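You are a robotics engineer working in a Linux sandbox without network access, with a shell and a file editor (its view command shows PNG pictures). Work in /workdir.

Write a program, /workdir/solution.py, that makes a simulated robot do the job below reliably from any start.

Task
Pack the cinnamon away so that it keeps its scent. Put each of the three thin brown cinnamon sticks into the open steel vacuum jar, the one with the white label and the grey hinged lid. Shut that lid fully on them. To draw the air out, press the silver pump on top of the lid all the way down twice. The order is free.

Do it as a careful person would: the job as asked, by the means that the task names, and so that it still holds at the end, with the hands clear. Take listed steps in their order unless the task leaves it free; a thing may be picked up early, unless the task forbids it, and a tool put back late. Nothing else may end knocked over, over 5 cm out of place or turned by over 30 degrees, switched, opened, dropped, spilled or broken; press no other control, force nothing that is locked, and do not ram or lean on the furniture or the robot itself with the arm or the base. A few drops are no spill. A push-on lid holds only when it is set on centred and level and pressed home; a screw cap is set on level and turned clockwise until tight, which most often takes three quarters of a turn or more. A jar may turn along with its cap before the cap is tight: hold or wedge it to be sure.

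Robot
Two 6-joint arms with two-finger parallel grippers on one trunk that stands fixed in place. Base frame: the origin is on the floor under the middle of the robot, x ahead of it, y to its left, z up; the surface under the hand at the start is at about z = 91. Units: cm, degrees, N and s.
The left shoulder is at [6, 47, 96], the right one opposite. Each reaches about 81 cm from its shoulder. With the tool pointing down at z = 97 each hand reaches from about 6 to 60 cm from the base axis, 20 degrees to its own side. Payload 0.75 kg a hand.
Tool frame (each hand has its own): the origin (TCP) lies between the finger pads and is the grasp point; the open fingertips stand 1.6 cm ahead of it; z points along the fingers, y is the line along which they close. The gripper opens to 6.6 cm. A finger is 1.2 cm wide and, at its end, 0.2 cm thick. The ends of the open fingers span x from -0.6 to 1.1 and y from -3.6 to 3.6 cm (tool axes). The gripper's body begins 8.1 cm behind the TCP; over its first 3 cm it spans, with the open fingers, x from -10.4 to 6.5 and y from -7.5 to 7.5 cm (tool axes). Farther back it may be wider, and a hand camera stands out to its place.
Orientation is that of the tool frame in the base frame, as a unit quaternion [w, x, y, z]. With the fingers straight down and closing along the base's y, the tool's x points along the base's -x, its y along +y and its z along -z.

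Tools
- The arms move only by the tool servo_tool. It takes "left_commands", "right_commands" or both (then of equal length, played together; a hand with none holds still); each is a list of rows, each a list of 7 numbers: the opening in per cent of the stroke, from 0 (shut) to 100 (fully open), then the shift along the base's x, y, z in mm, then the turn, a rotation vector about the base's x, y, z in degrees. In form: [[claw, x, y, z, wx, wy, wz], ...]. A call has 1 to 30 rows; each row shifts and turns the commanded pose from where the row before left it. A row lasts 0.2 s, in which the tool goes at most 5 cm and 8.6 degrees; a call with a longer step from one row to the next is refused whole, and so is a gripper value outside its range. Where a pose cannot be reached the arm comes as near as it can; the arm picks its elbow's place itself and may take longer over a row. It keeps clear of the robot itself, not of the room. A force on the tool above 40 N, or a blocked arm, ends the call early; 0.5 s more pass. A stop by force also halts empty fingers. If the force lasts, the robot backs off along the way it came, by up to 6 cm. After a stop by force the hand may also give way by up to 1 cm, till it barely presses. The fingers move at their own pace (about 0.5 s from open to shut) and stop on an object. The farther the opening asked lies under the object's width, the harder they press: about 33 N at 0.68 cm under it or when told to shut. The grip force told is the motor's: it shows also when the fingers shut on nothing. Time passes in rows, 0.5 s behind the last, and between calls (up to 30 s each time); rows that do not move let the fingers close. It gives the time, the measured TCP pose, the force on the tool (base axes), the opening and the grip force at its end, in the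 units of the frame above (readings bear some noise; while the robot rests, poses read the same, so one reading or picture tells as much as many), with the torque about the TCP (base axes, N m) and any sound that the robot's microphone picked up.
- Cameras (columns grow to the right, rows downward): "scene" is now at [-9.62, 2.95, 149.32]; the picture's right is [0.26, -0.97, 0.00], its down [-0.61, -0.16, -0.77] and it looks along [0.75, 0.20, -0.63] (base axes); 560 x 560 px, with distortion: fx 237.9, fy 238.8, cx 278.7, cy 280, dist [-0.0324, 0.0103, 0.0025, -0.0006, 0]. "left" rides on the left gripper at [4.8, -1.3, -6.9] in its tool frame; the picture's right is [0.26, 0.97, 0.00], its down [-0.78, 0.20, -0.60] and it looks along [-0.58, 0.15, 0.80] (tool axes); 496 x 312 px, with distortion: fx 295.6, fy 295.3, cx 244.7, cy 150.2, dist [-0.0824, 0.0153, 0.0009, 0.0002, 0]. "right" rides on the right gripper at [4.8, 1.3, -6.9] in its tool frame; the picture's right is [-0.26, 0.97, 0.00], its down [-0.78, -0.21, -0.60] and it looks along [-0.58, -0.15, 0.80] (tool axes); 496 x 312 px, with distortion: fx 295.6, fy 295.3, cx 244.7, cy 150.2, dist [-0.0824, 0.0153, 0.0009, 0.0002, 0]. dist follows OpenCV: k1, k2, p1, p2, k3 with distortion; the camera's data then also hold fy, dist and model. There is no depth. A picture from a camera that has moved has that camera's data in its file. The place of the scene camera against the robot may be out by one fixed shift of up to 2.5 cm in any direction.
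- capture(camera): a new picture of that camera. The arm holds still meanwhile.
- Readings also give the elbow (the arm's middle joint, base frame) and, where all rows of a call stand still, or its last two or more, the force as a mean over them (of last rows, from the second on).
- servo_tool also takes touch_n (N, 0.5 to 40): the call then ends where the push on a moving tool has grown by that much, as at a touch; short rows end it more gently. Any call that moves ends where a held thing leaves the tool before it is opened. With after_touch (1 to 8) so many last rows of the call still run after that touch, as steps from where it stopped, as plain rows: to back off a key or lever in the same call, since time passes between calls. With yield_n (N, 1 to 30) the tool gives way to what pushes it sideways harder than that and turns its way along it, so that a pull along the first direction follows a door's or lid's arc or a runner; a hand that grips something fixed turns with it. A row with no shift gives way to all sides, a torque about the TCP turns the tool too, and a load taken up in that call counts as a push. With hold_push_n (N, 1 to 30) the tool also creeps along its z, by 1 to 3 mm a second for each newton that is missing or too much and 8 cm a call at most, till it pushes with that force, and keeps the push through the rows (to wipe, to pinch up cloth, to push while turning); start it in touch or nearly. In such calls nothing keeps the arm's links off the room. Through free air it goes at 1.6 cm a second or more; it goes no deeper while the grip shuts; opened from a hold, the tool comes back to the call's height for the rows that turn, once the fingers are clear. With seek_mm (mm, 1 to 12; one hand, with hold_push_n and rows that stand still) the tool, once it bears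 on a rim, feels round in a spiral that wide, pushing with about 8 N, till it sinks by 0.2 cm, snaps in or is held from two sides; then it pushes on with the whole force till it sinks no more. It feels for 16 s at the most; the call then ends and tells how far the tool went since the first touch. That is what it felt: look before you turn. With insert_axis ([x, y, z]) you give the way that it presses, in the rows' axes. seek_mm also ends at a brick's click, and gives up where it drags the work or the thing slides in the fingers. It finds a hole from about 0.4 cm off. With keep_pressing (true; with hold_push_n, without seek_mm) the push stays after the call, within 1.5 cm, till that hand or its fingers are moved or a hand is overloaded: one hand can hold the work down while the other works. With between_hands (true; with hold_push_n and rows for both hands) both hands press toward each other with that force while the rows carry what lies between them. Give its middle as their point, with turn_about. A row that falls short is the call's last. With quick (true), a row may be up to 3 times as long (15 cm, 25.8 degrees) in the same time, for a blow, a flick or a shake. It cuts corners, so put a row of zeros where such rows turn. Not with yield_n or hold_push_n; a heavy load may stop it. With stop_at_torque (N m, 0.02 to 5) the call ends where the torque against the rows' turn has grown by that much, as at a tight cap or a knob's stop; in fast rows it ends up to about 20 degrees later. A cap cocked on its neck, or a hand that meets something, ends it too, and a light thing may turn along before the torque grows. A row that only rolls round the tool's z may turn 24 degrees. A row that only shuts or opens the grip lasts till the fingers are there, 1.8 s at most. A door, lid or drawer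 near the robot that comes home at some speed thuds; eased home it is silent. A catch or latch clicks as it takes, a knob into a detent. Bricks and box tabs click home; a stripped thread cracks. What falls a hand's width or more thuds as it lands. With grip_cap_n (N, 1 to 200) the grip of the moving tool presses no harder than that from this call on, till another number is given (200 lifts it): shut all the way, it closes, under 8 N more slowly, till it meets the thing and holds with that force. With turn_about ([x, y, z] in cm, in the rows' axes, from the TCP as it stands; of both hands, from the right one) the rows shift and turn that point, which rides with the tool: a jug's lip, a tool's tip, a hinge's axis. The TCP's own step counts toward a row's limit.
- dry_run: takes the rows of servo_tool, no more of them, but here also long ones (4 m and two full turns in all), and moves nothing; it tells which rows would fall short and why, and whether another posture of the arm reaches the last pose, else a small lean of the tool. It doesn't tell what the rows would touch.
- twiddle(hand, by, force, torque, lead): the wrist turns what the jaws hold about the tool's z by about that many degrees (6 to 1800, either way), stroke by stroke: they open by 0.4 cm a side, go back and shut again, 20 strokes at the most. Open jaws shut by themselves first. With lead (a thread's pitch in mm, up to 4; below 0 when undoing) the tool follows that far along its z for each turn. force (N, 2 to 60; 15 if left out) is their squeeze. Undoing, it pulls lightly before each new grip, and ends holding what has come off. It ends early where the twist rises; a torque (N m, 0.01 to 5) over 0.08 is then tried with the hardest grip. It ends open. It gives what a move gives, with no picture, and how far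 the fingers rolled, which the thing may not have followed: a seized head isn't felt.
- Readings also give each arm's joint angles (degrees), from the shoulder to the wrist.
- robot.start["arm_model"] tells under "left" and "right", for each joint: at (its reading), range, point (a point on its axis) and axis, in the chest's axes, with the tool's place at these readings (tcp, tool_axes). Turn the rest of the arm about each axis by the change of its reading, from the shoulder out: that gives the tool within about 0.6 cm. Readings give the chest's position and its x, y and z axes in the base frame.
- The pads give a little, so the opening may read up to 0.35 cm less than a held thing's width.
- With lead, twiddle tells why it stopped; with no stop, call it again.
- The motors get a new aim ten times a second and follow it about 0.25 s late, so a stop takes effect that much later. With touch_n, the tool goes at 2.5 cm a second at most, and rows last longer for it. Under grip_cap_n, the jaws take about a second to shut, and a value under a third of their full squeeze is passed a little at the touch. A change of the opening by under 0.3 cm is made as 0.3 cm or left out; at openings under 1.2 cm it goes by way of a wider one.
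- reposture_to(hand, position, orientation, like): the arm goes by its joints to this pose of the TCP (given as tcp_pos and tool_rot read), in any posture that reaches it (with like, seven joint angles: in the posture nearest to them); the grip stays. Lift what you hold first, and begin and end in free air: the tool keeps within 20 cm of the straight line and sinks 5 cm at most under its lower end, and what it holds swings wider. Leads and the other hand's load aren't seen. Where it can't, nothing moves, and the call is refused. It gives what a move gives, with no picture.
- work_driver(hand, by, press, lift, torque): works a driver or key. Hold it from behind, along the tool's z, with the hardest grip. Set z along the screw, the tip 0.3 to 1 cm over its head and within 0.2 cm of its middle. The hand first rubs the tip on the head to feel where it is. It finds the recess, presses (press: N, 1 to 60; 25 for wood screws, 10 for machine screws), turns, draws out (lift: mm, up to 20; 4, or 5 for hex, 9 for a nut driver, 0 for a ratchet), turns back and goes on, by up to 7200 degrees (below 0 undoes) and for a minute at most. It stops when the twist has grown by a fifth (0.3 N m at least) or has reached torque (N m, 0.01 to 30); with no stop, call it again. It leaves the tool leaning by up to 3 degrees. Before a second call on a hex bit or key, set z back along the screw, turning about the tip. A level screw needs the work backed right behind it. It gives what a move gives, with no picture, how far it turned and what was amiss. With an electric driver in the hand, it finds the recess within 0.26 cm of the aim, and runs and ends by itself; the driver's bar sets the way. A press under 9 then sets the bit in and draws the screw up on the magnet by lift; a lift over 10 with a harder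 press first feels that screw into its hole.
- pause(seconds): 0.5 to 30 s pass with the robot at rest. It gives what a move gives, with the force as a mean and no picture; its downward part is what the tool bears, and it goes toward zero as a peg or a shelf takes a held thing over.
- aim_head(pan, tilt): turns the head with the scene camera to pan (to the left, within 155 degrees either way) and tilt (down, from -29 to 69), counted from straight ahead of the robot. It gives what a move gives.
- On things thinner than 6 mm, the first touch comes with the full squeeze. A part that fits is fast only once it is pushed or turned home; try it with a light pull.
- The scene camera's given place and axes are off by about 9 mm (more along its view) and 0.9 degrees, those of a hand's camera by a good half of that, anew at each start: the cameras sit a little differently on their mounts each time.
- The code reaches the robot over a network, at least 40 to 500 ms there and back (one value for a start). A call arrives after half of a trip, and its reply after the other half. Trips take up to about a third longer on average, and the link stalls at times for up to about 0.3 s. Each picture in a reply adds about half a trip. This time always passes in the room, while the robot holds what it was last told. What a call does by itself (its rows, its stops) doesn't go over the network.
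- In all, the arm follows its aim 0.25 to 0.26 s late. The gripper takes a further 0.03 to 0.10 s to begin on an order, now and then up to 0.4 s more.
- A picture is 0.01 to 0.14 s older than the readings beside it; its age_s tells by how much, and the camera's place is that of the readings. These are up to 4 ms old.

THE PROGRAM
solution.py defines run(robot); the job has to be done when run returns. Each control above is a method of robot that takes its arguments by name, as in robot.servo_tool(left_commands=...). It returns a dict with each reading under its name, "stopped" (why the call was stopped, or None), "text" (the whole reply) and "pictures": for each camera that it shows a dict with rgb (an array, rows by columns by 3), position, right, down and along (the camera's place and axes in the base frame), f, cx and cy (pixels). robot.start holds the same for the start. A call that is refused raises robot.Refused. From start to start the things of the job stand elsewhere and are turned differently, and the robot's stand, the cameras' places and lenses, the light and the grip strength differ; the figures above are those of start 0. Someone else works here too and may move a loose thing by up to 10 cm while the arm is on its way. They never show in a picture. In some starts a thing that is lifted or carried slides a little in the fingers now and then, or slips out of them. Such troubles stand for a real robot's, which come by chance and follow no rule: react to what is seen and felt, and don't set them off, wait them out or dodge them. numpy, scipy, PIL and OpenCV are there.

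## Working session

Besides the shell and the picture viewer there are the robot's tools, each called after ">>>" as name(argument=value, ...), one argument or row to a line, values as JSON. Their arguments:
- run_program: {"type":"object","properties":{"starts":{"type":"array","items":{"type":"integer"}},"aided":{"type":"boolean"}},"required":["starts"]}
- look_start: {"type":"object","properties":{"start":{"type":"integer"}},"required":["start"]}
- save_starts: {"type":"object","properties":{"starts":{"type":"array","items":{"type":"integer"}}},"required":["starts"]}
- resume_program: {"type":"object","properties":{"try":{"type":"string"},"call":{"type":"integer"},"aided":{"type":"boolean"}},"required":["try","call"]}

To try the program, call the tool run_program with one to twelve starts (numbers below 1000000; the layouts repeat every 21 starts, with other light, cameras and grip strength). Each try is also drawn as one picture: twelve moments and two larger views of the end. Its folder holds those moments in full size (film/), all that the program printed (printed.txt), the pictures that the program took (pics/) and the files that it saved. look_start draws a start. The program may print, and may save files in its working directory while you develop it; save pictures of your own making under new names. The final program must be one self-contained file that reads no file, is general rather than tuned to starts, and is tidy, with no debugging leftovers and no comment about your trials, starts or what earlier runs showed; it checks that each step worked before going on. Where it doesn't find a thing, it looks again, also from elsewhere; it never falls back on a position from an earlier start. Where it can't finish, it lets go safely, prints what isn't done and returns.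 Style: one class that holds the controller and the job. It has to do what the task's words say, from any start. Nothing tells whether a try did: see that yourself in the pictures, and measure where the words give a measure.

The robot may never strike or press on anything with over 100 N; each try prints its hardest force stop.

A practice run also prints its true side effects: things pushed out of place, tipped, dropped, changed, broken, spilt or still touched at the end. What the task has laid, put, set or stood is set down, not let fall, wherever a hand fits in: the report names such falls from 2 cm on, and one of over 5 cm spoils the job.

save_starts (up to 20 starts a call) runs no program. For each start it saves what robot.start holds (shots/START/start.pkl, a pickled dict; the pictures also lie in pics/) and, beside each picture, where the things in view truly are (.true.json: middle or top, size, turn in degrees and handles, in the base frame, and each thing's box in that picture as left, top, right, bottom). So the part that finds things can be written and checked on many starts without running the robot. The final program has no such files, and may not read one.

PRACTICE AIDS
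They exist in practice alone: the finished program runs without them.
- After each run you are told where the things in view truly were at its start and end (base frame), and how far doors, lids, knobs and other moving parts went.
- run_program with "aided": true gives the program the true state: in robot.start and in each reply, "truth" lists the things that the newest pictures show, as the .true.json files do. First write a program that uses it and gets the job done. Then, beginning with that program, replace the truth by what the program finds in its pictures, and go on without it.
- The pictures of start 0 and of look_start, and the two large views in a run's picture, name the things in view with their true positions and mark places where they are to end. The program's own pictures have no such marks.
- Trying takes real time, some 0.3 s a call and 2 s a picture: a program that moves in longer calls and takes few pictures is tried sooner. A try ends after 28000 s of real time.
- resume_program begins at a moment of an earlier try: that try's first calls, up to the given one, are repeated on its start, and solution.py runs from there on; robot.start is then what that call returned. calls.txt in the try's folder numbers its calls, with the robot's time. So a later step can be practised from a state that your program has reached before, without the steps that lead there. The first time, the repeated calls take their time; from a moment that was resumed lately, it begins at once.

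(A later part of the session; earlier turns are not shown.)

```bash
cd /workdir; grep -e plan_grasp -e plan_placing -e "pick <" -e "^!" -e "lay" -A1 /tmp/sim/log.txt | grep -e plan_ -e pick -e '!' -e cost | cut -c1-150 | sed -n 14,50p; OMP_NUM_THREADS=1 timeout 550 python3 dev/sim.py 19 20 1 log >/dev/null; grep -e plan_grasp -e plan_placing -e "pick <" -e "^!" -e "lay" -A1 /tmp/sim/log.txt | grep -e plan_ -e pick -e '!' -e cost | cut -c1-150 | sed -n 18,60p
```

```text
    plan_grasp right [ 50.6  -13.6  228.06   1.  ] -> <right cost 5.8 [ 24.2 -28.6   9.4   0.1   0.1]> 
  plan_placing right [[ 3.63  0.    2.49]
 [-2.89 -0.    0.16]] -> <right cost 2.8 [49.1 18.3 -8.3  0.5  0.2  2.9  0.4]> 
    plan_placing right [[ 3.63  0.    2.49]
 [-2.89 -0.    0.16]] -> <right cost 2.8 [ 55.8  18.9 -17.    0.8   0.2   3.1   0.3]> 
  plan_grasp left [ 47.41   2.44 240.46   1.  ] -> <left cost 2.6 [ 13.3 -19.4   1.8   0.    0.8]> 
  plan_grasp right [ 47.41   2.44 240.46   1.  ] -> <right cost 10.3 [-32.9  11.6  -4.6   1.9   0.8]> 
  plan_grasp left [ 38.6   26.61 207.49   1.  ] -> <left cost 0.0 [ 0.2  0.1 -0.  -0.   1. ]> 
  plan_grasp right [ 38.6   26.61 207.49   1.  ] -> <right cost 571.9 [-50.2  29.7  17.5  -2.1   0.9]> 
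  plan_placing left [[-3.2   0.    1.29]
 [ 3.8  -0.    1.31]] -> <left cost 601.8 [-86.2  69.5 138.6   0.8   2.    7.9   0.9]> 
  plan_placing left [[-3.09 -0.    0.53]
 [ 3.73  0.    2.08]] -> <left cost 595.6 [-29.1  69.5  34.6  -1.    1.1   7.8   0.8]> 
  > pick <left cost 0.0 [ 0.2  0.1 -0.  -0.   1. ]> t=61
    plan_grasp left [ 38.6   26.61 207.49   1.  ] -> <left cost 0.0 [ 0.2  0.1 -0.  -0.   1. ]> 
  plan_placing left [[-3.2   0.    1.29]
 [ 3.8  -0.    1.31]] -> <left cost 582.0 [-37.4  70.  138.3   0.1  -0.9   7.9   1. ]> 
    plan_laying left -> <left cost 20.3 [33.5  7.  36.3]> 
  plan_grasp left [ 47.41   2.44 240.46   1.  ] -> <left cost 2.6 [ 14.  -19.3   2.7  -0.    0.9]> 
  plan_grasp right [ 47.41   2.44 240.46   1.  ] -> <right cost 10.8 [-32.9   8.9  -0.3   1.9   1. ]> 
  plan_grasp left [ 33.53   6.92 243.84   1.  ] -> <left cost 0.0 [ 0.2 -0.1  0.2 -0.   0.7]> 
  plan_grasp right [ 33.53   6.92 243.84   1.  ] -> <right cost 2.7 [26.9 16.9 -7.7 -0.1  0.2]> 
  plan_placing left [[-3.21 -0.    1.29]
 [ 3.79  0.    1.31]] -> <left cost 591.1 [-39.   69.9 133.6   0.   -0.9   7.7   1. ]> 
  plan_placing left [[-3.15 -0.    0.5 ]
 [ 3.66  0.    2.09]] -> <left cost 605.7 [-20.   67.7 154.4  -1.4   0.4   7.6   0.9]> 
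  plan_placing right [[ 3.37 -0.    2.71]
 [-2.94  0.   -0.19]] -> <right cost 2.8 [57.7 25.3 -9.8  0.8  0.6  2.3  0.7]> 
  > pick <right cost 2.7 [26.9 16.9 -7.7 -0.1  0.2]> t=87
    plan_grasp right [ 33.53   6.92 243.84   1.  ] -> <right cost 2.7 [27.6 17.7 -5.9 -0.1  0.1]> 
  plan_placing right [[ 3.31 -0.    2.75]
 [-2.97  0.   -0.28]] -> <right cost 2.8 [63.7 22.4  7.9  0.1  0.8  2.4  0. ]> 
    plan_placing right [[ 3.31 -0.    2.75]
 [-2.97  0.   -0.28]] -> <right cost 2.8 [56.8 21.3 15.1  0.2  1.   2.7  0. ]> 
  plan_grasp left [ 47.41   2.44 240.46   1.  ] -> <left cost 2.6 [ 13.2 -19.2   2.8   0.1   1. ]> 
  plan_grasp right [ 47.41   2.44 240.46   1.  ] -> <right cost 10.3 [-31.9  11.9  -5.1   1.7   0.8]> 
  plan_placing left [[-3.   -0.    0.58]
  plan_grasp right [ 47.53  16.69 244.57   1.  ] -> <right cost 1641.1 [-40.  -34.8  -0.6  -2.2   0.7]> 
  plan_grasp left [ 42.64 -12.61 142.45   1.  ] -> <left cost 14.6 [-45.2  19.6  -2.3  -1.8   1. ]> 
  plan_grasp right [ 42.64 -12.61 142.45   1.  ] -> <right cost 0.1 [ 2.7  2.8 -0.6  0.1  0.6]> 
  plan_placing right [[-3.14  0.    1.14]
 [ 3.85 -0.    1.46]] -> <right cost 9.6 [ 1.2 70.  12.6 -2.3  0.1 -1.5  0.2]> 
  > pick <right cost 0.1 [ 2.7  2.8 -0.6  0.1  0.6]> t=60
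    plan_grasp right [ 42.64 -12.61 142.45   1.  ] -> <right cost 0.1 [ 3.1  3.2 -0.   0.   0.6]> 
  plan_placing right [[-3.18  0.    1.11]
 [ 3.81 -0.    1.49]] -> <right cost 607.5 [ 103.3   69.8 -144.5   -0.1   -1.4    6.2    1. ]> 
    plan_laying right -> <right cost 23.5 [ 38.7 -13.7 -75.4]> 
  plan_grasp left [ 47.53  16.69 244.57   1.  ] -> <left cost 0.1 [ 4.8 -4.1  0.2  0.   0.7]> 
  plan_grasp right [ 47.53  16.69 244.57   1.  ] -> <right cost 1637.3 [-40.3 -35.   -0.5  -2.1   0.6]> 
  plan_grasp left [ 38.76 -13.58  67.08   1.  ] -> <left cost 18.9 [-35.   34.2  22.9   1.9   0.6]> 
  plan_grasp right [ 38.76 -13.58  67.08   1.  ] -> <right cost 0.0 [ 0.5 -0.1 -0.3  0.   0.9]> 
  plan_placing right [[-3.18  0.    1.27]
 [ 3.82 -0.    1.33]] -> <right cost 372.1 [  -8.5   69.7 -175.    -2.3   -1.1   -1.5    0.2]> 
  plan_placing left [[-3.16 -0.    1.01]
 [ 3.82  0.    1.6 ]] -> <left cost 3.4 [-45.9  40.4  -0.9   0.4  -0.7   0.9   0.5]> 
  > pick <left cost 0.1 [ 4.8 -4.1  0.2  0.   0.7]> t=88
    plan_grasp left [ 47.53  16.69 244.57   1.  ] -> <left cost 0.1 [ 4.4 -4.2  0.2  0.   0.8]> 
  plan_placing left [[-3.18 -0.    1.03]
 [ 3.8   0.    1.57]] -> <left cost 3.4 [-58.4  39.2  -1.3   0.2  -0.7   1.    0.1]> 
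    plan_placing left [[-3.18 -0.    1.03]
 [ 3.8   0.    1.57]] -> <left cost 3.4 [-51.7  38.5  -0.3   0.3  -0.6   1.1   0.1]> 
  plan_grasp left [ 38.76 -13.58  67.08   1.  ] -> <left cost 340.6 [  7.9  35.  -25.   -2.2   0.7]> 
  plan_grasp right [ 38.76 -13.58  67.08   1.  ] -> <right cost 0.0 [1.4 0.3 0.  0.  1. ]> 
  plan_placing right [[-3.19 -0.    1.21]
 [ 3.81  0.    1.39]] -> <right cost 596.0 [  2.3  70.  175.   -1.5  -0.2   2.5   1. ]> 
  > pick <right cost 0.0 [1.4 0.3 0.  0.  1. ]> t=118
    plan_grasp right [ 38.76 -13.58  67.08   1.  ] -> <right cost 0.0 [ 0.7  0.3 -0.  -0.   1. ]> 
  plan_placing right [[-3.2   0.    1.26]
 [ 3.8  -0.    1.34]] -> <right cost 427.3 [-6.1 68.5 20.3 -1.   0.2 -1.4  0.2]> 
    plan_laying right -> <right cost 23.5 [ 38.  -14.2  -2.2]> 
  plan_grasp left [ 38.06 -14.16  64.84   1.  ] -> <left cost 16.4 [ 31.9 -32.1  19.9  -1.8   0.1]> 
  plan_grasp right [ 38.06 -14.16  64.84   1.  ] -> <right cost 0.0 [ 0.1 -0.3 -0.   0.   0.8]> 
  plan_placing right [[-3.2  0.   1.3]
 [ 3.8 -0.   1.3]] -> <right cost 598.0 [  85.5   70.  -140.6    1.    -1.9    6.9    0.8]> 
  > pick <right cost 0.0 [ 0.1 -0.3 -0.   0.   0.8]> t=146
    plan_grasp right [ 38.06 -14.16  64.84   1.  ] -> <right cost 0.0 [ 0.1 -0.3 -0.   0.   0.8]> 
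  plan_placing right [[-3.2  0.   1.3]
 [ 3.8 -0.   1.3]] -> <right cost 451.0 [  1.5  63.2 122.3  -2.3   0.8  -1.5   0.5]> 
    plan_laying right -> <right cost 23.6 [ 38.  -14.2   1.5]> 
  plan_grasp left [ 38.07 -14.24  66.18   1.  ] -> <left cost 16.1 [ 32.2 -34.3  19.1  -1.5   0. ]> 
```

>>> run_program(
  starts=[22,23,24,25,26,27,29,31,32,34,35,40],
  aided=true,
)

```text
start 22: the program ran to its end; ended at 169 s after 94 calls; force stops 1, the hardest at 50 N; side effects: none; picture: runs/010_start22/film.png
truly, at the start (base frame, cm): cinnamon stick middle [35.7, 15.6, 91.4], turned 12.0 degrees; vacuum jar middle [36.9, 0.2, 97.5], turned -53.0 degrees; cinnamon stick middle [45.2, 15.4, 91.4], turned 103.0 degrees; cinnamon stick middle [32.8, -17.5, 91.4], turned 91.0 degrees; vacuum jar lid middle [44.1, 5.7, 109.6], turned to 110.0 degrees (shut 0.0, open 110.0); bread slice middle [38.3, -43.5, 92.9]; sponge middle [38.0, 40.0, 92.5]; bread board middle [38.5, -37.0, 91.6], turned 90.0 degrees; bread slice middle [38.3, -30.5, 92.9]; toaster browning dial middle [51.2, -43.0, 94.8], turned to 100.0 degrees (shut 0.0, open 250.0); toaster lever middle [62.1, -40.0, 103.6], slid to -0.0 (shut 0.0, open 7.6); toaster middle [65.2, -40.0, 100.5], turned -90.0 degrees; plate drawer middle [50.3, -46.1, 76.6], slid to 0.0 (shut 0.0, open 39.0)
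truly, at the end (base frame, cm): vacuum jar middle [36.9, 0.2, 97.5], turned -53.0 degrees; cinnamon stick middle [45.4, 14.9, 91.4], turned 103.0 degrees; vacuum jar lid middle [44.1, 5.7, 109.6], turned to 110.0 degrees (shut 0.0, open 110.0); bread slice middle [38.3, -43.5, 92.9]; sponge middle [38.0, 40.0, 92.5]; bread board middle [38.5, -37.0, 91.6], turned 90.0 degrees; bread slice middle [38.3, -30.5, 92.9]; toaster browning dial middle [51.2, -43.0, 94.8], turned to 100.0 degrees (shut 0.0, open 250.0); toaster lever middle [62.1, -40.0, 103.6], slid to -0.0 (shut 0.0, open 7.6); toaster middle [65.2, -40.0, 100.5], turned -90.0 degrees; bread bin lid middle [69.8, 66.0, 104.8], turned to -0.0 degrees (shut 0.0, open 98.0); plate drawer middle [50.3, -46.1, 76.6], slid to 0.0 (shut 0.0, open 39.0)
truly, parts that move: vacuum jar lid turns from 0 (shut) to 110 (open) degrees: 110 at the start, 110 to 110 on the way, 110 at the end; toaster browning dial turns from 0 (shut) to 250 (open) degrees: 100 at the start, 100 to 100 on the way, 100 at the end; toaster lever slides from 0 (shut) to 76 (open) mm: -0 at the start, -0 to -0 on the way, -0 at the end; plate drawer slides from 0 (shut) to 390 (open) mm: 0 at the start, 0 to 0 on the way, 0 at the end; sandwich press switch turns from -7 (shut) to 7 (open) degrees: -7 at the start, -7 to -7 on the way, -7 at the end; sandwich press plate turns from 0 (shut) to 100 (open) degrees: -0 at the start, -0 to 0.1 on the way, -0 at the end; dishwasher program dial turns from 0 (shut) to 240 (open) degrees: 0 at the start, 0 to 0 on the way, 0 at the end; vacuum jar pump slides from 0 (shut) to 20 (open) mm: -0 at the start, -0 to -0 on the way, -0 at the end
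Setback: the fingers have missed the stick
Setback: stopped in row 2 (left hand): the force on the tool passed its limit at 50 N (the readings are from after the stop); the commanded pose is now the measured one
Setback: the arm was held up
Setback: the arm was held up
Setback: the arm was held up
Setback: the arm was held up
Setback: the arm was held up
Setback: the arm was held up
Setback: the arm was held up
Setback: the arm was held up
Setback: the arm was held up
Setback: the arm was held up
Not done: put the three sticks into the jar; shut the lid; press the pump twice
Setback: the arm was held up
Setback: the arm was held up
Setback: the arm was held up
Not done: clear the hands
end: packed 2 strokes 0 t 169.4 pics 30

start 23: the program ran to its end; ended at 261 s after 138 calls; force stops 0; side effects: none; picture: runs/010_start23/film.png
truly, at the start (base frame, cm): cinnamon stick middle [43.1, 13.0, 91.4], turned -110.0 degrees; vacuum jar middle [38.0, -7.3, 97.5], turned -65.0 degrees; cinnamon stick middle [32.8, 22.4, 91.4], turned 130.0 degrees; cinnamon stick middle [40.5, -19.1, 91.4], turned -68.0 degrees; vacuum jar lid middle [46.3, -3.5, 109.6], turned to 110.0 degrees (shut 0.0, open 110.0); bread slice middle [38.3, -43.5, 92.9]; sponge middle [38.0, 40.0, 92.5]; bread board middle [38.5, -37.0, 91.6], turned 90.0 degrees; bread slice middle [38.3, -30.5, 92.9]; toaster browning dial middle [51.2, -43.0, 94.8], turned to 100.0 degrees (shut 0.0, open 250.0); toaster cancel button middle [51.5, -37.0, 94.8], slid to -0.0 (shut 0.0, open 0.2); toaster lever middle [62.1, -40.0, 103.6], slid to -0.0 (shut 0.0, open 7.6); toaster middle [65.2, -40.0, 100.5], turned -90.0 degrees; plate drawer middle [50.3, -46.1, 76.6], slid to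 0.0 (shut 0.0, open 39.0)
truly, at the end (base frame, cm): cinnamon stick middle [37.2, -10.4, 93.2], turned 72.0 degrees; vacuum jar middle [38.0, -7.3, 97.5], turned -65.0 degrees; vacuum jar lid middle [37.9, -7.3, 105.0], turned to -0.0 degrees (shut 0.0, open 110.0); vacuum jar pump middle [38.0, -7.3, 108.6], slid to -0.0 (shut 0.0, open 2.0); bread slice middle [38.3, -43.5, 92.9]; sponge middle [38.0, 40.0, 92.5]; bread board middle [38.5, -37.0, 91.6], turned 90.0 degrees; bread slice middle [38.3, -30.5, 92.9]; toaster browning dial middle [51.2, -43.0, 94.8], turned to 100.0 degrees (shut 0.0, open 250.0); toaster cancel button middle [51.5, -37.0, 94.8], slid to -0.0 (shut 0.0, open 0.2); toaster lever middle [62.1, -40.0, 103.6], slid to -0.0 (shut 0.0, open 7.6); air release button middle [38.3, -11.6, 106.3], slid to -0.0 (shut 0.0, open 0.3); toaster middle [65.2, -40.0, 100.5], turned -90.0 degrees; plate drawer middle [50.3, -46.1, 76.6], slid to 0.0 (shut 0.0, open 39.0)
truly, parts that move: vacuum jar lid turns from 0 (shut) to 110 (open) degrees: 110 at the start, -0 to 110 on the way, -0 at the end; toaster browning dial turns from 0 (shut) to 250 (open) degrees: 100 at the start, 100 to 100 on the way, 100 at the end; toaster cancel button slides from 0 (shut) to 2 (open) mm: -0 at the start, -0 to -0 on the way, -0 at the end; toaster lever slides from 0 (shut) to 76 (open) mm: -0 at the start, -0 to -0 on the way, -0 at the end; plate drawer slides from 0 (shut) to 390 (open) mm: 0 at the start, 0 to 0 on the way, 0 at the end; sandwich press plate turns from 0 (shut) to 100 (open) degrees: -0 at the start, -0 to -0 on the way, -0 at the end; dishwasher program dial turns from 0 (shut) to 240 (open) degrees: 0 at the start, 0 to 0 on the way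, 0 at the end; dishwasher start button slides from 0 (shut) to 2 (open) mm: -0 at the start, -0 to -0 on the way, -0 at the end
Setback: the fingers have missed the stick
end: packed 3 strokes 2 t 261.1 pics 41

start 24: the program ran to its end; ended at 245 s after 128 calls; force stops 0; side effects: none; picture: runs/010_start24/film.png
truly, at the start (base frame, cm): cinnamon stick middle [38.7, 3.7, 91.4], turned -96.0 degrees; vacuum jar middle [36.5, -9.1, 97.5], turned -92.0 degrees; cinnamon stick middle [38.2, 12.9, 91.4], turned -82.0 degrees; cinnamon stick middle [44.8, -17.7, 91.4], turned 9.0 degrees; vacuum jar lid middle [45.6, -9.5, 109.6], turned to 110.0 degrees (shut 0.0, open 110.0); bread slice middle [38.3, -48.5, 92.9]; bread board middle [38.5, -42.0, 91.6], turned 90.0 degrees; bread slice middle [38.3, -35.5, 92.9]; sponge middle [38.0, 35.0, 92.5]; toaster browning dial middle [51.2, -48.0, 94.8], turned to 100.0 degrees (shut 0.0, open 250.0); toaster cancel button middle [51.5, -42.0, 94.8], slid to -0.0 (shut 0.0, open 0.2); toaster lever middle [62.1, -45.0, 103.6], slid to -0.0 (shut 0.0, open 7.6); toaster middle [65.2, -45.0, 100.5], turned -90.0 degrees; spray bottle middle [43.0, 84.0, 104.5], turned -150.0 degrees; spray bottle trigger middle [46.2, 85.8, 113.5], turned to -0.0 degrees (shut 0.0, open 20.0); bread bin lid middle [69.8, 61.0, 104.8], turned to -0.0 degrees (shut 0.0, open 98.0)
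truly, at the end (base frame, cm): cinnamon stick middle [36.0, -9.2, 91.9], turned 59.0 degrees; vacuum jar middle [36.5, -9.1, 97.5], turned -93.0 degrees; cinnamon stick middle [38.1, -9.0, 91.9], turned -117.0 degrees; vacuum jar lid middle [36.4, -9.1, 105.0], turned to -0.0 degrees (shut 0.0, open 110.0); vacuum jar pump middle [36.5, -9.1, 108.6], slid to -0.0 (shut 0.0, open 2.0); bread slice middle [38.3, -48.5, 92.9]; bread board middle [38.5, -42.0, 91.6], turned 90.0 degrees; sponge middle [38.0, 35.0, 92.5]; bread slice middle [38.3, -35.5, 92.9]; toaster browning dial middle [51.2, -48.0, 94.8], turned to 100.0 degrees (shut 0.0, open 250.0); toaster cancel button middle [51.5, -42.0, 94.8], slid to -0.0 (shut 0.0, open 0.2); toaster lever middle [62.1, -45.0, 103.6], slid to -0.0 (shut 0.0, open 7.6); air release button middle [34.8, -13.0, 106.3], slid to -0.0 (shut 0.0, open 0.3); toaster middle [65.2, -45.0, 100.5], turned -90.0 degrees; spray bottle middle [43.0, 84.0, 104.5], turned -150.0 degrees; spray bottle trigger middle [46.2, 85.8, 113.5], turned to -0.0 degrees (shut 0.0, open 20.0)
truly, parts that move: vacuum jar lid turns from 0 (shut) to 110 (open) degrees: 110 at the start, -0 to 110 on the way, -0 at the end; toaster browning dial turns from 0 (shut) to 250 (open) degrees: 100 at the start, 100 to 100 on the way, 100 at the end; toaster cancel button slides from 0 (shut) to 2 (open) mm: -0 at the start, -0 to -0 on the way, -0 at the end; toaster lever slides from 0 (shut) to 76 (open) mm: -0 at the start, -0 to -0 on the way, -0 at the end; spray bottle trigger turns from 0 (shut) to 20 (open) degrees: -0 at the start, -0 to -0 on the way, -0 at the end; bread bin lid turns from 0 (shut) to 98 (open) degrees: -0 at the start, -0 to -0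 on the way, -0 at the end; sandwich press plate turns from 0 (shut) to 100 (open) degrees: -0 at the start, -0 to -0 on the way, -0 at the end; dishwasher program dial turns from 0 (shut) to 240 (open) degrees: 0 at the start, 0 to 0 on the way, 0 at the end
end: packed 3 strokes 2 t 244.5 pics 39

start 25: the program ran to its end; ended at 171 s after 82 calls; force stops 1, the hardest at 40 N; side effects: none; picture: runs/010_start25/film.png
truly, at the start (base frame, cm): cinnamon stick middle [45.0, 13.1, 91.4], turned 139.0 degrees; vacuum jar middle [36.9, 1.0, 97.5], turned -76.0 degrees; cinnamon stick middle [39.1, 24.9, 91.4], turned 92.0 degrees; cinnamon stick middle [33.1, -14.3, 91.4], turned -56.0 degrees; vacuum jar lid middle [45.7, 3.2, 109.6], turned to 110.0 degrees (shut 0.0, open 110.0); bread slice middle [38.3, -43.5, 92.9]; sponge middle [38.0, 40.0, 92.5]; bread board middle [38.5, -37.0, 91.6], turned 90.0 degrees; bread slice middle [38.3, -30.5, 92.9]; toaster browning dial middle [51.2, -43.0, 94.8], turned to 100.0 degrees (shut 0.0, open 250.0); toaster cancel button middle [51.5, -37.0, 94.8], slid to -0.0 (shut 0.0, open 0.2); toaster lever middle [62.1, -40.0, 103.6], slid to -0.0 (shut 0.0, open 7.6); toaster middle [65.2, -40.0, 100.5], turned -90.0 degrees; plate drawer middle [50.3, -46.1, 76.6], slid to 0.0 (shut 0.0, open 39.0)
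truly, at the end (base frame, cm): cinnamon stick middle [45.0, 13.1, 91.4], turned 139.0 degrees; vacuum jar middle [36.9, 1.0, 97.5], turned -76.0 degrees; cinnamon stick middle [37.3, 2.4, 92.5], turned -8.0 degrees; vacuum jar lid middle [45.7, 3.2, 109.6], turned to 110.0 degrees (shut 0.0, open 110.0); bread slice middle [38.3, -43.5, 92.9]; sponge middle [38.0, 40.0, 92.5]; bread board middle [38.5, -37.0, 91.6], turned 90.0 degrees; bread slice middle [38.3, -30.5, 92.9]; toaster browning dial middle [51.2, -43.0, 94.8], turned to 100.0 degrees (shut 0.0, open 250.0); toaster cancel button middle [51.5, -37.0, 94.8], slid to -0.0 (shut 0.0, open 0.2); toaster lever middle [62.1, -40.0, 103.6], slid to -0.0 (shut 0.0, open 7.6); toaster middle [65.2, -40.0, 100.5], turned -90.0 degrees; bread bin lid middle [69.8, 66.0, 104.8], turned to -0.0 degrees (shut 0.0, open 98.0); plate drawer middle [50.3, -46.1, 76.6], slid to 0.0 (shut 0.0, open 39.0)
truly, parts that move: vacuum jar lid turns from 0 (shut) to 110 (open) degrees: 110 at the start, 110 to 110 on the way, 110 at the end; toaster browning dial turns from 0 (shut) to 250 (open) degrees: 100 at the start, 100 to 100 on the way, 100 at the end; toaster cancel button slides from 0 (shut) to 2 (open) mm: -0 at the start, -0 to -0 on the way, -0 at the end; toaster lever slides from 0 (shut) to 76 (open) mm: -0 at the start, -0 to -0 on the way, -0 at the end; plate drawer slides from 0 (shut) to 390 (open) mm: 0 at the start, 0 to 0 on the way, 0 at the end; sandwich press switch turns from -7 (shut) to 7 (open) degrees: -7 at the start, -7 to -7 on the way, -7 at the end; sandwich press plate turns from 0 (shut) to 100 (open) degrees: -0 at the start, -0 to -0 on the way, -0 at the end; dishwasher program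 dial turns from 0 (shut) to 240 (open) degrees: 0 at the start, 0 to 0 on the way, 0 at the end
Setback: stopped in row 2 (left hand): the force on the tool passed its limit at 40 N (the readings are from after the stop); the commanded pose is now the measured one
Setback: the arm was held up
Setback: the arm was held up
Setback: the arm was held up
Setback: the arm was held up
Setback: the arm was held up
Setback: the arm was held up
Setback: the arm was held up
Setback: the arm was held up
Setback: the arm was held up
Setback: the arm was held up
Setback: the arm was held up
Not done: put the three sticks into the jar; shut the lid; press the pump twice
Setback: the arm was held up
Setback: the arm was held up
Setback: the arm was held up
Not done: clear the hands
end: packed 2 strokes 0 t 170.4 pics 25

start 26: the program ran to its end; ended at 238 s after 122 calls; force stops 0; side effects: none; picture: runs/010_start26/film.png
truly, at the start (base frame, cm): cinnamon stick middle [50.2, 24.2, 91.4], turned 131.0 degrees; vacuum jar middle [40.9, 0.9, 97.5], turned 178.0 degrees; cinnamon stick middle [40.0, 17.6, 91.4], turned 54.0 degrees; cinnamon stick middle [43.2, -9.7, 91.4], turned -61.0 degrees; vacuum jar lid middle [40.6, -8.2, 109.6], turned to 110.0 degrees (shut 0.0, open 110.0); vacuum jar pump middle [40.6, -11.5, 108.3], slid to -0.0 (shut 0.0, open 2.0); sponge middle [43.0, 45.0, 92.5]; bread slice middle [43.3, -38.5, 92.9]; bread board middle [43.5, -32.0, 91.6], turned 90.0 degrees; bread slice middle [43.3, -25.5, 92.9]; toaster browning dial middle [56.2, -38.0, 94.8], turned to 100.0 degrees (shut 0.0, open 250.0); toaster cancel button middle [56.5, -32.0, 94.8], slid to -0.0 (shut 0.0, open 0.2); toaster lever middle [67.1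, -35.0, 103.6], slid to -0.0 (shut 0.0, open 7.6); dishwasher power button middle [37.2, 29.1, 77.1], slid to -0.0 (shut 0.0, open 0.2)
truly, at the end (base frame, cm): cinnamon stick middle [37.7, 0.5, 91.9], turned 10.0 degrees; vacuum jar middle [40.9, 0.9, 97.5], turned 178.0 degrees; vacuum jar lid middle [40.9, 1.0, 105.0], turned to -0.0 degrees (shut 0.0, open 110.0); vacuum jar pump middle [40.9, 0.9, 108.6], slid to -0.0 (shut 0.0, open 2.0); sponge middle [43.0, 45.0, 92.5]; bread slice middle [43.3, -38.5, 92.9]; bread board middle [43.5, -32.0, 91.6], turned 90.0 degrees; bread slice middle [43.3, -25.5, 92.9]; toaster browning dial middle [56.2, -38.0, 94.8], turned to 100.0 degrees (shut 0.0, open 250.0); toaster cancel button middle [56.5, -32.0, 94.8], slid to -0.0 (shut 0.0, open 0.2); toaster lever middle [67.1, -35.0, 103.6], slid to -0.0 (shut 0.0, open 7.6)
truly, parts that move: vacuum jar lid turns from 0 (shut) to 110 (open) degrees: 110 at the start, -0 to 110 on the way, -0 at the end; vacuum jar pump slides from 0 (shut) to 20 (open) mm: -0 at the start, -0 to 20 on the way, -0 at the end; toaster browning dial turns from 0 (shut) to 250 (open) degrees: 100 at the start, 100 to 100 on the way, 100 at the end; toaster cancel button slides from 0 (shut) to 2 (open) mm: -0 at the start, -0 to -0 on the way, -0 at the end; toaster lever slides from 0 (shut) to 76 (open) mm: -0 at the start, -0 to -0 on the way, -0 at the end; dishwasher power button slides from 0 (shut) to 2 (open) mm: -0 at the start, -0 to -0 on the way, -0 at the end; sandwich press plate turns from 0 (shut) to 100 (open) degrees: -0 at the start, -0 to -0 on the way, -0 at the end; dishwasher program dial turns from 0 (shut) to 240 (open) degrees: 0 at the start, 0 to 0 on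 the way, 0 at the end
end: packed 3 strokes 2 t 237.7 pics 38

start 27: the program ran to its end; ended at 310 s after 129 calls; force stops 0; side effects: none; picture: runs/010_start27/film.png
truly, at the start (base frame, cm): cinnamon stick middle [34.3, 3.9, 91.4], turned 107.0 degrees; vacuum jar middle [38.6, -6.0, 97.5], turned -176.0 degrees; cinnamon stick middle [37.7, 24.8, 91.4], turned 24.0 degrees; cinnamon stick middle [33.4, -18.3, 91.4], turned 139.0 degrees; vacuum jar lid middle [39.2, -15.1, 109.6], turned to 110.0 degrees (shut 0.0, open 110.0); bread slice middle [38.3, -43.5, 92.9]; sponge middle [38.0, 40.0, 92.5]; bread board middle [38.5, -37.0, 91.6], turned 90.0 degrees; bread slice middle [38.3, -30.5, 92.9]; toaster browning dial middle [51.2, -43.0, 94.8], turned to 100.0 degrees (shut 0.0, open 250.0); toaster lever middle [62.1, -40.0, 103.6], slid to -0.0 (shut 0.0, open 7.6); toaster middle [65.2, -40.0, 100.5], turned -90.0 degrees; plate drawer middle [50.3, -46.1, 76.6], slid to 0.0 (shut 0.0, open 39.0)
truly, at the end (base frame, cm): vacuum jar middle [38.6, -6.0, 97.5], turned -176.0 degrees; cinnamon stick middle [39.2, -3.2, 91.9], turned 75.0 degrees; vacuum jar lid middle [38.6, -5.9, 105.0], turned to -0.0 degrees (shut 0.0, open 110.0); vacuum jar pump middle [38.6, -6.0, 108.6], slid to -0.0 (shut 0.0, open 2.0); bread slice middle [38.3, -43.5, 92.9]; sponge middle [38.0, 40.0, 92.5]; bread board middle [38.5, -37.0, 91.6], turned 90.0 degrees; bread slice middle [38.3, -30.5, 92.9]; toaster browning dial middle [51.2, -43.0, 94.8], turned to 100.0 degrees (shut 0.0, open 250.0); toaster cancel button middle [51.5, -37.0, 94.8], slid to -0.0 (shut 0.0, open 0.2); toaster lever middle [62.1, -40.0, 103.6],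 slid to -0.0 (shut 0.0, open 7.6); toaster middle [65.2, -40.0, 100.5], turned -90.0 degrees; air release button middle [34.5, -4.8, 106.3], slid to -0.0 (shut 0.0, open 0.3); plate drawer middle [50.3, -46.1, 76.6], slid to 0.0 (shut 0.0, open 39.0)
truly, parts that move: vacuum jar lid turns from 0 (shut) to 110 (open) degrees: 110 at the start, -0 to 110 on the way, -0 at the end; toaster browning dial turns from 0 (shut) to 250 (open) degrees: 100 at the start, 100 to 100 on the way, 100 at the end; toaster lever slides from 0 (shut) to 76 (open) mm: -0 at the start, -0 to -0 on the way, -0 at the end; plate drawer slides from 0 (shut) to 390 (open) mm: 0 at the start, 0 to 0 on the way, 0 at the end; sandwich press plate turns from 0 (shut) to 100 (open) degrees: -0 at the start, -0 to -0 on the way, -0 at the end; dishwasher program dial turns from 0 (shut) to 240 (open) degrees: 0 at the start, 0 to 0 on the way, 0 at the end; toaster cancel button slides from 0 (shut) to 2 (open) mm: -0 at the start, -0 to -0 on the way, -0 at the end; dishwasher start button slides from 0 (shut) to 2 (open) mm: -0 at the start, -0 to -0 on the way, -0 at the end
end: packed 3 strokes 2 t 309.2 pics 40

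start 29: the program ran to its end; ended at 642 s after 247 calls; force stops 2, the hardest at 48 N; side effects: none; picture: runs/010_start29/film.png
truly, at the start (base frame, cm): cinnamon stick middle [46.3, 3.8, 91.4], turned -66.0 degrees; vacuum jar middle [39.3, -10.4, 97.5], turned -37.0 degrees; cinnamon stick middle [41.2, 23.9, 91.4], turned 25.0 degrees; cinnamon stick middle [37.0, -20.8, 91.4], turned 90.0 degrees; vacuum jar lid middle [44.8, -3.1, 109.6], turned to 110.0 degrees (shut 0.0, open 110.0); bread slice middle [38.3, -43.5, 92.9]; sponge middle [38.0, 40.0, 92.5]; bread board middle [38.5, -37.0, 91.6], turned 90.0 degrees; bread slice middle [38.3, -30.5, 92.9]; toaster browning dial middle [51.2, -43.0, 94.8], turned to 100.0 degrees (shut 0.0, open 250.0); toaster cancel button middle [51.5, -37.0, 94.8], slid to -0.0 (shut 0.0, open 0.2); toaster lever middle [62.1, -40.0, 103.6], slid to -0.0 (shut 0.0, open 7.6); toaster middle [65.2, -40.0, 100.5], turned -90.0 degrees; plate drawer middle [50.3, -46.1, 76.6], slid to 0.0 (shut 0.0, open 39.0)
truly, at the end (base frame, cm): cinnamon stick middle [46.3, 3.8, 91.4], turned -66.0 degrees; vacuum jar middle [39.3, -10.4, 97.5], turned -37.0 degrees; vacuum jar lid middle [44.8, -3.1, 109.6], turned to 110.0 degrees (shut 0.0, open 110.0); bread slice middle [38.3, -43.5, 92.9]; sponge middle [38.0, 40.0, 92.5]; bread board middle [38.5, -37.0, 91.6], turned 90.0 degrees; bread slice middle [38.3, -30.5, 92.9]; toaster browning dial middle [51.2, -43.0, 94.8], turned to 100.0 degrees (shut 0.0, open 250.0); toaster cancel button middle [51.5, -37.0, 94.8], slid to -0.0 (shut 0.0, open 0.2); toaster lever middle [62.1, -40.0, 103.6], slid to -0.0 (shut 0.0, open 7.6); toaster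 middle [65.2, -40.0, 100.5], turned -90.0 degrees; plate drawer middle [50.3, -46.1, 76.6], slid to 0.0 (shut 0.0, open 39.0)
truly, parts that move: vacuum jar lid turns from 0 (shut) to 110 (open) degrees: 110 at the start, 110 to 110 on the way, 110 at the end; toaster browning dial turns from 0 (shut) to 250 (open) degrees: 100 at the start, 100 to 100 on the way, 100 at the end; toaster cancel button slides from 0 (shut) to 2 (open) mm: -0 at the start, -0 to -0 on the way, -0 at the end; toaster lever slides from 0 (shut) to 76 (open) mm: -0 at the start, -0 to -0 on the way, -0 at the end; plate drawer slides from 0 (shut) to 390 (open) mm: 0 at the start, 0 to 0 on the way, 0 at the end; sandwich press plate turns from 0 (shut) to 100 (open) degrees: -0 at the start, -0 to -0 on the way, -0 at the end; dishwasher program dial turns from 0 (shut) to 240 (open) degrees: 0 at the start, 0 to 0 on the way, 0 at the end; sandwich press switch turns from -7 (shut) to 7 (open) degrees: -7 at the start, -7 to -7 on the way, -7 at the end
Setback: stopped in row 2 (left hand): the force on the tool passed its limit at 48 N (the readings are from after the stop); the commanded pose is now the measured one
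Setback: the arm was held up
Setback: stopped in row 23 (left hand): the force on the tool passed its limit at 40 N (the readings are from after the stop); the commanded pose is now the measured one
Setback: the arm was held up
Setback: a stick is nowhere to be seen
Setback: a stick is nowhere to be seen
Setback: a stick is nowhere to be seen
Setback: a stick is nowhere to be seen
Setback: a stick is nowhere to be seen
Setback: a stick is nowhere to be seen
Setback: a stick is nowhere to be seen
Setback: a stick is nowhere to be seen
Not done: put the three sticks into the jar; shut the lid; press the pump twice
end: packed 2 strokes 0 t 642.2 pics 91

start 31: the program ran to its end; ended at 240 s after 124 calls; force stops 0; side effects: none; picture: runs/010_start31/film.png
truly, at the start (base frame, cm): cinnamon stick middle [39.3, 25.6, 91.4], turned 50.0 degrees; vacuum jar middle [36.0, 1.6, 97.5], turned -159.0 degrees; cinnamon stick middle [32.7, 20.0, 91.4], turned 174.0 degrees; cinnamon stick middle [47.2, -12.0, 91.4], turned -62.0 degrees; vacuum jar lid middle [39.3, -6.9, 109.6], turned to 110.0 degrees (shut 0.0, open 110.0); sponge middle [38.0, 45.0, 92.5]; bread slice middle [38.3, -38.5, 92.9]; bread board middle [38.5, -32.0, 91.6], turned 90.0 degrees; toaster browning dial middle [51.2, -38.0, 94.8], turned to 100.0 degrees (shut 0.0, open 250.0); bread slice middle [38.3, -25.5, 92.9]; toaster lever middle [62.1, -35.0, 103.6], slid to -0.0 (shut 0.0, open 7.6); toaster middle [65.2, -35.0, 100.5], turned -90.0 degrees; plate drawer middle [50.3, -41.1, 76.6], slid to 0.0 (shut 0.0, open 39.0); dishwasher program dial middle [31.3, 23.3, 77.7], turned to 0.0 degrees (shut 0.0, open 240.0)
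truly, at the end (base frame, cm): vacuum jar middle [35.9, 1.6, 97.5], turned -159.0 degrees; cinnamon stick middle [33.1, 1.8, 91.9], turned -2.0 degrees; vacuum jar lid middle [35.8, 1.7, 105.0], turned to -0.0 degrees (shut 0.0, open 110.0); vacuum jar pump middle [35.9, 1.6, 108.6], slid to -0.0 (shut 0.0, open 2.0); sponge middle [38.0, 45.0, 92.5]; bread slice middle [38.3, -38.5, 92.9]; bread board middle [38.5, -32.0, 91.6], turned 90.0 degrees; toaster browning dial middle [51.2, -38.0, 94.8], turned to 100.0 degrees (shut 0.0, open 250.0); bread slice middle [38.3, -25.5, 92.9]; toaster lever middle [62.1, -35.0, 103.6], slid to -0.0 (shut 0.0, open 7.6); toaster middle [65.2, -35.0, 100.5], turned -90.0 degrees; chickpea pot middle [26.9, -84.0, 95.2], turned 0.0 degrees; dishwasher program dial middle [31.3, 23.3, 77.7], turned to 0.0 degrees (shut 0.0, open 240.0); plate drawer middle [50.3, -41.1, 76.6], slid to 0.0 (shut 0.0, open 39.0)
truly, parts that move: vacuum jar lid turns from 0 (shut) to 110 (open) degrees: 110 at the start, -0 to 110 on the way, -0 at the end; toaster browning dial turns from 0 (shut) to 250 (open) degrees: 100 at the start, 100 to 100 on the way, 100 at the end; toaster lever slides from 0 (shut) to 76 (open) mm: -0 at the start, -0 to -0 on the way, -0 at the end; plate drawer slides from 0 (shut) to 390 (open) mm: 0 at the start, 0 to 0 on the way, 0 at the end; dishwasher program dial turns from 0 (shut) to 240 (open) degrees: 0 at the start, 0 to 0 on the way, 0 at the end; sandwich press plate turns from 0 (shut) to 100 (open) degrees: -0 at the start, -0 to -0 on the way, -0 at the end; sandwich press switch turns from -7 (shut) to 7 (open) degrees: -7 at the start, -7 to -7 on the way, -7 at the end; dishwasher start button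 slides from 0 (shut) to 2 (open) mm: -0 at the start, -0 to -0 on the way, -0 at the end
end: packed 3 strokes 2 t 239.8 pics 40

start 32: the program ran to its end; ended at 276 s after 120 calls; force stops 0; side effects: none; picture: runs/010_start32/film.png
truly, at the start (base frame, cm): cinnamon stick middle [45.0, 33.1, 91.4], turned -49.0 degrees; vacuum jar middle [38.5, 8.5, 97.5], turned -110.0 degrees; cinnamon stick middle [32.0, 32.6, 91.4], turned -179.0 degrees; cinnamon stick middle [43.2, -4.3, 91.4], turned 92.0 degrees; vacuum jar lid middle [47.1, 5.4, 109.6], turned to 110.0 degrees (shut 0.0, open 110.0); sponge middle [38.0, 45.0, 92.5]; bread slice middle [38.3, -38.5, 92.9]; bread board middle [38.5, -32.0, 91.6], turned 90.0 degrees; toaster browning dial middle [51.2, -38.0, 94.8], turned to 100.0 degrees (shut 0.0, open 250.0); bread slice middle [38.3, -25.5, 92.9]; toaster lever middle [62.1, -35.0, 103.6], slid to -0.0 (shut 0.0, open 7.6); toaster middle [65.2, -35.0, 100.5], turned -90.0 degrees; plate drawer middle [50.3, -41.1, 76.6], slid to 0.0 (shut 0.0, open 39.0); dishwasher program dial middle [31.3, 23.3, 77.7], turned to 0.0 degrees (shut 0.0, open 240.0)
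truly, at the end (base frame, cm): cinnamon stick middle [37.4, 8.9, 92.5], turned -51.0 degrees; vacuum jar middle [38.5, 8.5, 97.5], turned -110.0 degrees; vacuum jar lid middle [38.4, 8.5, 105.0], turned to -0.0 degrees (shut 0.0, open 110.0); vacuum jar pump middle [38.5, 8.5, 108.6], slid to -0.0 (shut 0.0, open 2.0); sponge middle [38.0, 45.0, 92.5]; bread slice middle [38.3, -38.5, 92.9]; bread board middle [38.5, -32.0, 91.6], turned 90.0 degrees; toaster browning dial middle [51.2, -38.0, 94.8], turned to 100.0 degrees (shut 0.0, open 250.0); bread slice middle [38.3, -25.5, 92.9]; toaster cancel button middle [51.5, -32.0, 94.8], slid to -0.0 (shut 0.0, open 0.2); toaster lever middle [62.1, -35.0, 103.6], slid to -0.0 (shut 0.0, open 7.6); toaster middle [65.2, -35.0, 100.5], turned -90.0 degrees; air release button middle [35.7, 5.2, 106.3], slid to -0.0 (shut 0.0, open 0.3); plate drawer middle [50.3, -41.1, 76.6], slid to 0.0 (shut 0.0, open 39.0); dishwasher program dial middle [31.3, 23.3, 77.7], turned to 0.0 degrees (shut 0.0, open 240.0)
truly, parts that move: vacuum jar lid turns from 0 (shut) to 110 (open) degrees: 110 at the start, -0 to 110 on the way, -0 at the end; toaster browning dial turns from 0 (shut) to 250 (open) degrees: 100 at the start, 100 to 100 on the way, 100 at the end; toaster lever slides from 0 (shut) to 76 (open) mm: -0 at the start, -0 to -0 on the way, -0 at the end; plate drawer slides from 0 (shut) to 390 (open) mm: 0 at the start, 0 to 0 on the way, 0 at the end; dishwasher program dial turns from 0 (shut) to 240 (open) degrees: 0 at the start, 0 to 0 on the way, 0 at the end; sandwich press switch turns from -7 (shut) to 7 (open) degrees: -7 at the start, -7 to -7 on the way, -7 at the end; sandwich press plate turns from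 0 (shut) to 100 (open) degrees: -0 at the start, -0 to -0 on the way, -0 at the end; dishwasher start button slides from 0 (shut) to 2 (open) mm: -0 at the start, -0 to -0 on the way, -0 at the end
end: packed 3 strokes 2 t 275.0 pics 38

start 34: the program ran to its end; ended at 242 s after 124 calls; force stops 0; side effects: none; picture: runs/010_start34/film.png
truly, at the start (base frame, cm): cinnamon stick middle [31.6, 14.5, 91.4], turned 12.0 degrees; vacuum jar middle [41.3, -5.6, 97.5], turned -106.0 degrees; cinnamon stick middle [38.6, 5.6, 91.4], turned -51.0 degrees; cinnamon stick middle [33.3, -24.9, 91.4], turned -75.0 degrees; vacuum jar lid middle [50.1, -8.1, 109.6], turned to 110.0 degrees (shut 0.0, open 110.0); bread slice middle [38.3, -50.5, 92.9]; bread board middle [38.5, -57.0, 91.6], turned 90.0 degrees; spray bottle trigger middle [46.2, 70.8, 113.5], turned to -0.0 degrees (shut 0.0, open 20.0); bread slice middle [38.3, -63.5, 92.9]; spray bottle middle [43.0, 69.0, 104.5], turned -150.0 degrees; toaster cancel button middle [51.5, -57.0, 94.8], slid to -0.0 (shut 0.0, open 0.2); toaster browning dial middle [51.2, -63.0, 94.8], turned to 100.0 degrees (shut 0.0, open 250.0); sponge middle [38.0, 20.0, 92.5]; toaster lever middle [62.1, -60.0, 103.6], slid to -0.0 (shut 0.0, open 7.6); soap pump head middle [59.9, 69.4, 108.0], slid to -0.0 (shut 0.0, open 1.6); toaster middle [65.2, -60.0, 100.5], turned -90.0 degrees
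truly, at the end (base frame, cm): vacuum jar middle [41.3, -5.6, 97.5], turned -106.0 degrees; cinnamon stick middle [41.2, -5.9, 92.9], turned 169.0 degrees; vacuum jar lid middle [41.2, -5.5, 105.0], turned to -0.0 degrees (shut 0.0, open 110.0); vacuum jar pump middle [41.3, -5.6, 108.6], slid to -0.0 (shut 0.0, open 2.0); bread slice middle [38.3, -50.5, 92.9]; bread board middle [38.5, -57.0, 91.6], turned 90.0 degrees; bread slice middle [38.3, -63.5, 92.9]; spray bottle middle [43.0, 69.0, 104.5], turned -150.0 degrees; toaster cancel button middle [51.5, -57.0, 94.8], slid to -0.0 (shut 0.0, open 0.2); toaster browning dial middle [51.2, -63.0, 94.8], turned to 100.0 degrees (shut 0.0, open 250.0); sponge middle [38.0, 20.0, 92.5]; toaster lever middle [62.1, -60.0, 103.6], slid to -0.0 (shut 0.0, open 7.6); soap pump head middle [59.9, 69.4, 108.0], slid to -0.0 (shut 0.0, open 1.6); air release button middle [38.7, -9.0, 106.3], slid to -0.0 (shut 0.0, open 0.3); toaster middle [65.2, -60.0, 100.5], turned -90.0 degrees; bread bin lid middle [69.8, 46.0, 104.8], turned to -0.0 degrees (shut 0.0, open 98.0)
truly, parts that move: vacuum jar lid turns from 0 (shut) to 110 (open) degrees: 110 at the start, -0 to 110 on the way, -0 at the end; spray bottle trigger turns from 0 (shut) to 20 (open) degrees: -0 at the start, -0 to -0 on the way, -0 at the end; toaster cancel button slides from 0 (shut) to 2 (open) mm: -0 at the start, -0 to -0 on the way, -0 at the end; toaster browning dial turns from 0 (shut) to 250 (open) degrees: 100 at the start, 100 to 100 on the way, 100 at the end; toaster lever slides from 0 (shut) to 76 (open) mm: -0 at the start, -0 to -0 on the way, -0 at the end; soap pump head slides from 0 (shut) to 16 (open) mm: -0 at the start, -0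 to -0 on the way, -0 at the end; sandwich press plate turns from 0 (shut) to 100 (open) degrees: -0 at the start, -0 to -0 on the way, -0 at the end; dishwasher power button slides from 0 (shut) to 2 (open) mm: -0 at the start, -0 to -0 on the way, -0 at the end
end: packed 3 strokes 2 t 241.1 pics 38

start 35: the program ran to its end; ended at 232 s after 122 calls; force stops 0; side effects: none; picture: runs/010_start35/film.png
truly, at the start (base frame, cm): cinnamon stick middle [39.3, 11.0, 91.4], turned 157.0 degrees; vacuum jar middle [39.0, -6.7, 97.5], turned -166.0 degrees; cinnamon stick middle [32.5, 18.5, 91.4], turned 31.0 degrees; cinnamon stick middle [42.5, -16.9, 91.4], turned -119.0 degrees; vacuum jar lid middle [41.2, -15.5, 109.6], turned to 110.0 degrees (shut 0.0, open 110.0); bread slice middle [38.3, -43.5, 92.9]; sponge middle [38.0, 40.0, 92.5]; bread board middle [38.5, -37.0, 91.6], turned 90.0 degrees; bread slice middle [38.3, -30.5, 92.9]; toaster browning dial middle [51.2, -43.0, 94.8], turned to 100.0 degrees (shut 0.0, open 250.0); toaster cancel button middle [51.5, -37.0, 94.8], slid to -0.0 (shut 0.0, open 0.2); toaster lever middle [62.1, -40.0, 103.6], slid to -0.0 (shut 0.0, open 7.6); toaster middle [65.2, -40.0, 100.5], turned -90.0 degrees; plate drawer middle [50.3, -46.1, 76.6], slid to 0.0 (shut 0.0, open 39.0)
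truly, at the end (base frame, cm): cinnamon stick middle [40.9, -4.6, 92.0], turned 54.0 degrees; vacuum jar middle [38.9, -6.6, 97.5], turned -167.0 degrees; vacuum jar lid middle [38.9, -6.5, 105.0], turned to -0.0 degrees (shut 0.0, open 110.0); vacuum jar pump middle [38.9, -6.6, 108.6], slid to -0.0 (shut 0.0, open 2.0); bread slice middle [38.3, -43.5, 92.9]; sponge middle [38.0, 40.0, 92.5]; bread board middle [38.5, -37.0, 91.6], turned 90.0 degrees; bread slice middle [38.3, -30.5, 92.9]; toaster browning dial middle [51.2, -43.0, 94.8], turned to 100.0 degrees (shut 0.0, open 250.0); toaster cancel button middle [51.5, -37.0, 94.8], slid to -0.0 (shut 0.0, open 0.2); toaster lever middle [62.1, -40.0, 103.6], slid to -0.0 (shut 0.0, open 7.6); toaster middle [65.2, -40.0, 100.5], turned -90.0 degrees; air release button middle [34.7, -6.1, 106.3], slid to -0.0 (shut 0.0, open 0.3); plate drawer middle [50.3, -46.1, 76.6], slid to 0.0 (shut 0.0, open 39.0)
truly, parts that move: vacuum jar lid turns from 0 (shut) to 110 (open) degrees: 110 at the start, -0 to 110 on the way, -0 at the end; toaster browning dial turns from 0 (shut) to 250 (open) degrees: 100 at the start, 100 to 100 on the way, 100 at the end; toaster cancel button slides from 0 (shut) to 2 (open) mm: -0 at the start, -0 to -0 on the way, -0 at the end; toaster lever slides from 0 (shut) to 76 (open) mm: -0 at the start, -0 to -0 on the way, -0 at the end; plate drawer slides from 0 (shut) to 390 (open) mm: 0 at the start, 0 to 0 on the way, 0 at the end; sandwich press plate turns from 0 (shut) to 100 (open) degrees: -0 at the start, -0 to -0 on the way, -0 at the end; dishwasher program dial turns from 0 (shut) to 240 (open) degrees: 0 at the start, 0 to 0 on the way, 0 at the end; vacuum jar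 pump slides from 0 (shut) to 20 (open) mm: -0 at the start, -0 to 20 on the way, -0 at the end
end: packed 3 strokes 2 t 231.3 pics 38

start 40: the program ran to its end; ended at 125 s after 64 calls; force stops 1, the hardest at 48 N; side effects: none; picture: runs/010_start40/film.png
truly, at the start (base frame, cm): cinnamon stick middle [50.2, 19.3, 91.4], turned 170.0 degrees; vacuum jar middle [43.4, -1.9, 97.5], turned -128.0 degrees; cinnamon stick middle [41.7, 10.7, 91.4], turned 76.0 degrees; cinnamon stick middle [43.9, -14.2, 91.4], turned 104.0 degrees; vacuum jar lid middle [50.6, -7.5, 109.6], turned to 110.0 degrees (shut 0.0, open 110.0); sponge middle [43.0, 45.0, 92.5]; bread slice middle [43.3, -38.5, 92.9]; bread board middle [43.5, -32.0, 91.6], turned 90.0 degrees; bread slice middle [43.3, -25.5, 92.9]; toaster browning dial middle [56.2, -38.0, 94.8], turned to 100.0 degrees (shut 0.0, open 250.0); toaster lever middle [67.1, -35.0, 103.6], slid to -0.0 (shut 0.0, open 7.6); chickpea pot middle [31.9, -84.0, 95.2], turned 0.0 degrees; dishwasher power button middle [37.2, 29.1, 77.1], slid to -0.0 (shut 0.0, open 0.2)
truly, at the end (base frame, cm): cinnamon stick middle [50.2, 19.3, 91.4], turned 170.0 degrees; vacuum jar middle [43.4, -1.9, 97.5], turned -128.0 degrees; cinnamon stick middle [43.9, -14.2, 91.4], turned 104.0 degrees; vacuum jar lid middle [50.6, -7.5, 109.6], turned to 110.0 degrees (shut 0.0, open 110.0); sponge middle [43.0, 45.0, 92.5]; bread slice middle [43.3, -38.5, 92.9]; bread board middle [43.5, -32.0, 91.6], turned 90.0 degrees; bread slice middle [43.3, -25.5, 92.9]; toaster browning dial middle [56.2, -38.0, 94.8], turned to 100.0 degrees (shut 0.0, open 250.0); toaster lever middle [67.1, -35.0,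 103.6], slid to -0.0 (shut 0.0, open 7.6); chickpea pot middle [31.9, -84.0, 95.2], turned 0.0 degrees; dishwasher power button middle [37.2, 29.1, 77.1], slid to -0.0 (shut 0.0, open 0.2)
truly, parts that move: vacuum jar lid turns from 0 (shut) to 110 (open) degrees: 110 at the start, 110 to 110 on the way, 110 at the end; toaster browning dial turns from 0 (shut) to 250 (open) degrees: 100 at the start, 100 to 100 on the way, 100 at the end; toaster lever slides from 0 (shut) to 76 (open) mm: -0 at the start, -0 to -0 on the way, -0 at the end; dishwasher power button slides from 0 (shut) to 2 (open) mm: -0 at the start, -0 to -0 on the way, -0 at the end; sandwich press plate turns from 0 (shut) to 100 (open) degrees: -0 at the start, -0 to -0 on the way, -0 at the end; dishwasher program dial turns from 0 (shut) to 240 (open) degrees: 0 at the start, 0 to 0 on the way, 0 at the end; sandwich press switch turns from -7 (shut) to 7 (open) degrees: -7 at the start, -7 to -7 on the way, -7 at the end; toaster cancel button slides from 0 (shut) to 2 (open) mm: -0 at the start, -0 to -0 on the way, -0 at the end
Setback: stopped in row 2 (left hand): the force on the tool passed its limit at 48 N (the readings are from after the stop); the commanded pose is now the measured one
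Setback: the arm was held up
Setback: the arm was held up
Setback: the arm was held up
Setback: the arm was held up
Setback: the arm was held up
Setback: the arm was held up
Setback: the arm was held up
Setback: the arm was held up
Setback: the arm was held up
Setback: the arm was held up
Setback: the arm was held up
Setback: the arm was held up
Not done: put the three sticks into the jar; shut the lid; press the pump twice
Setback: the arm was held up
Setback: the arm was held up
Setback: the arm was held up
Not done: clear the hands
end: packed 1 strokes 0 t 124.9 pics 21
```

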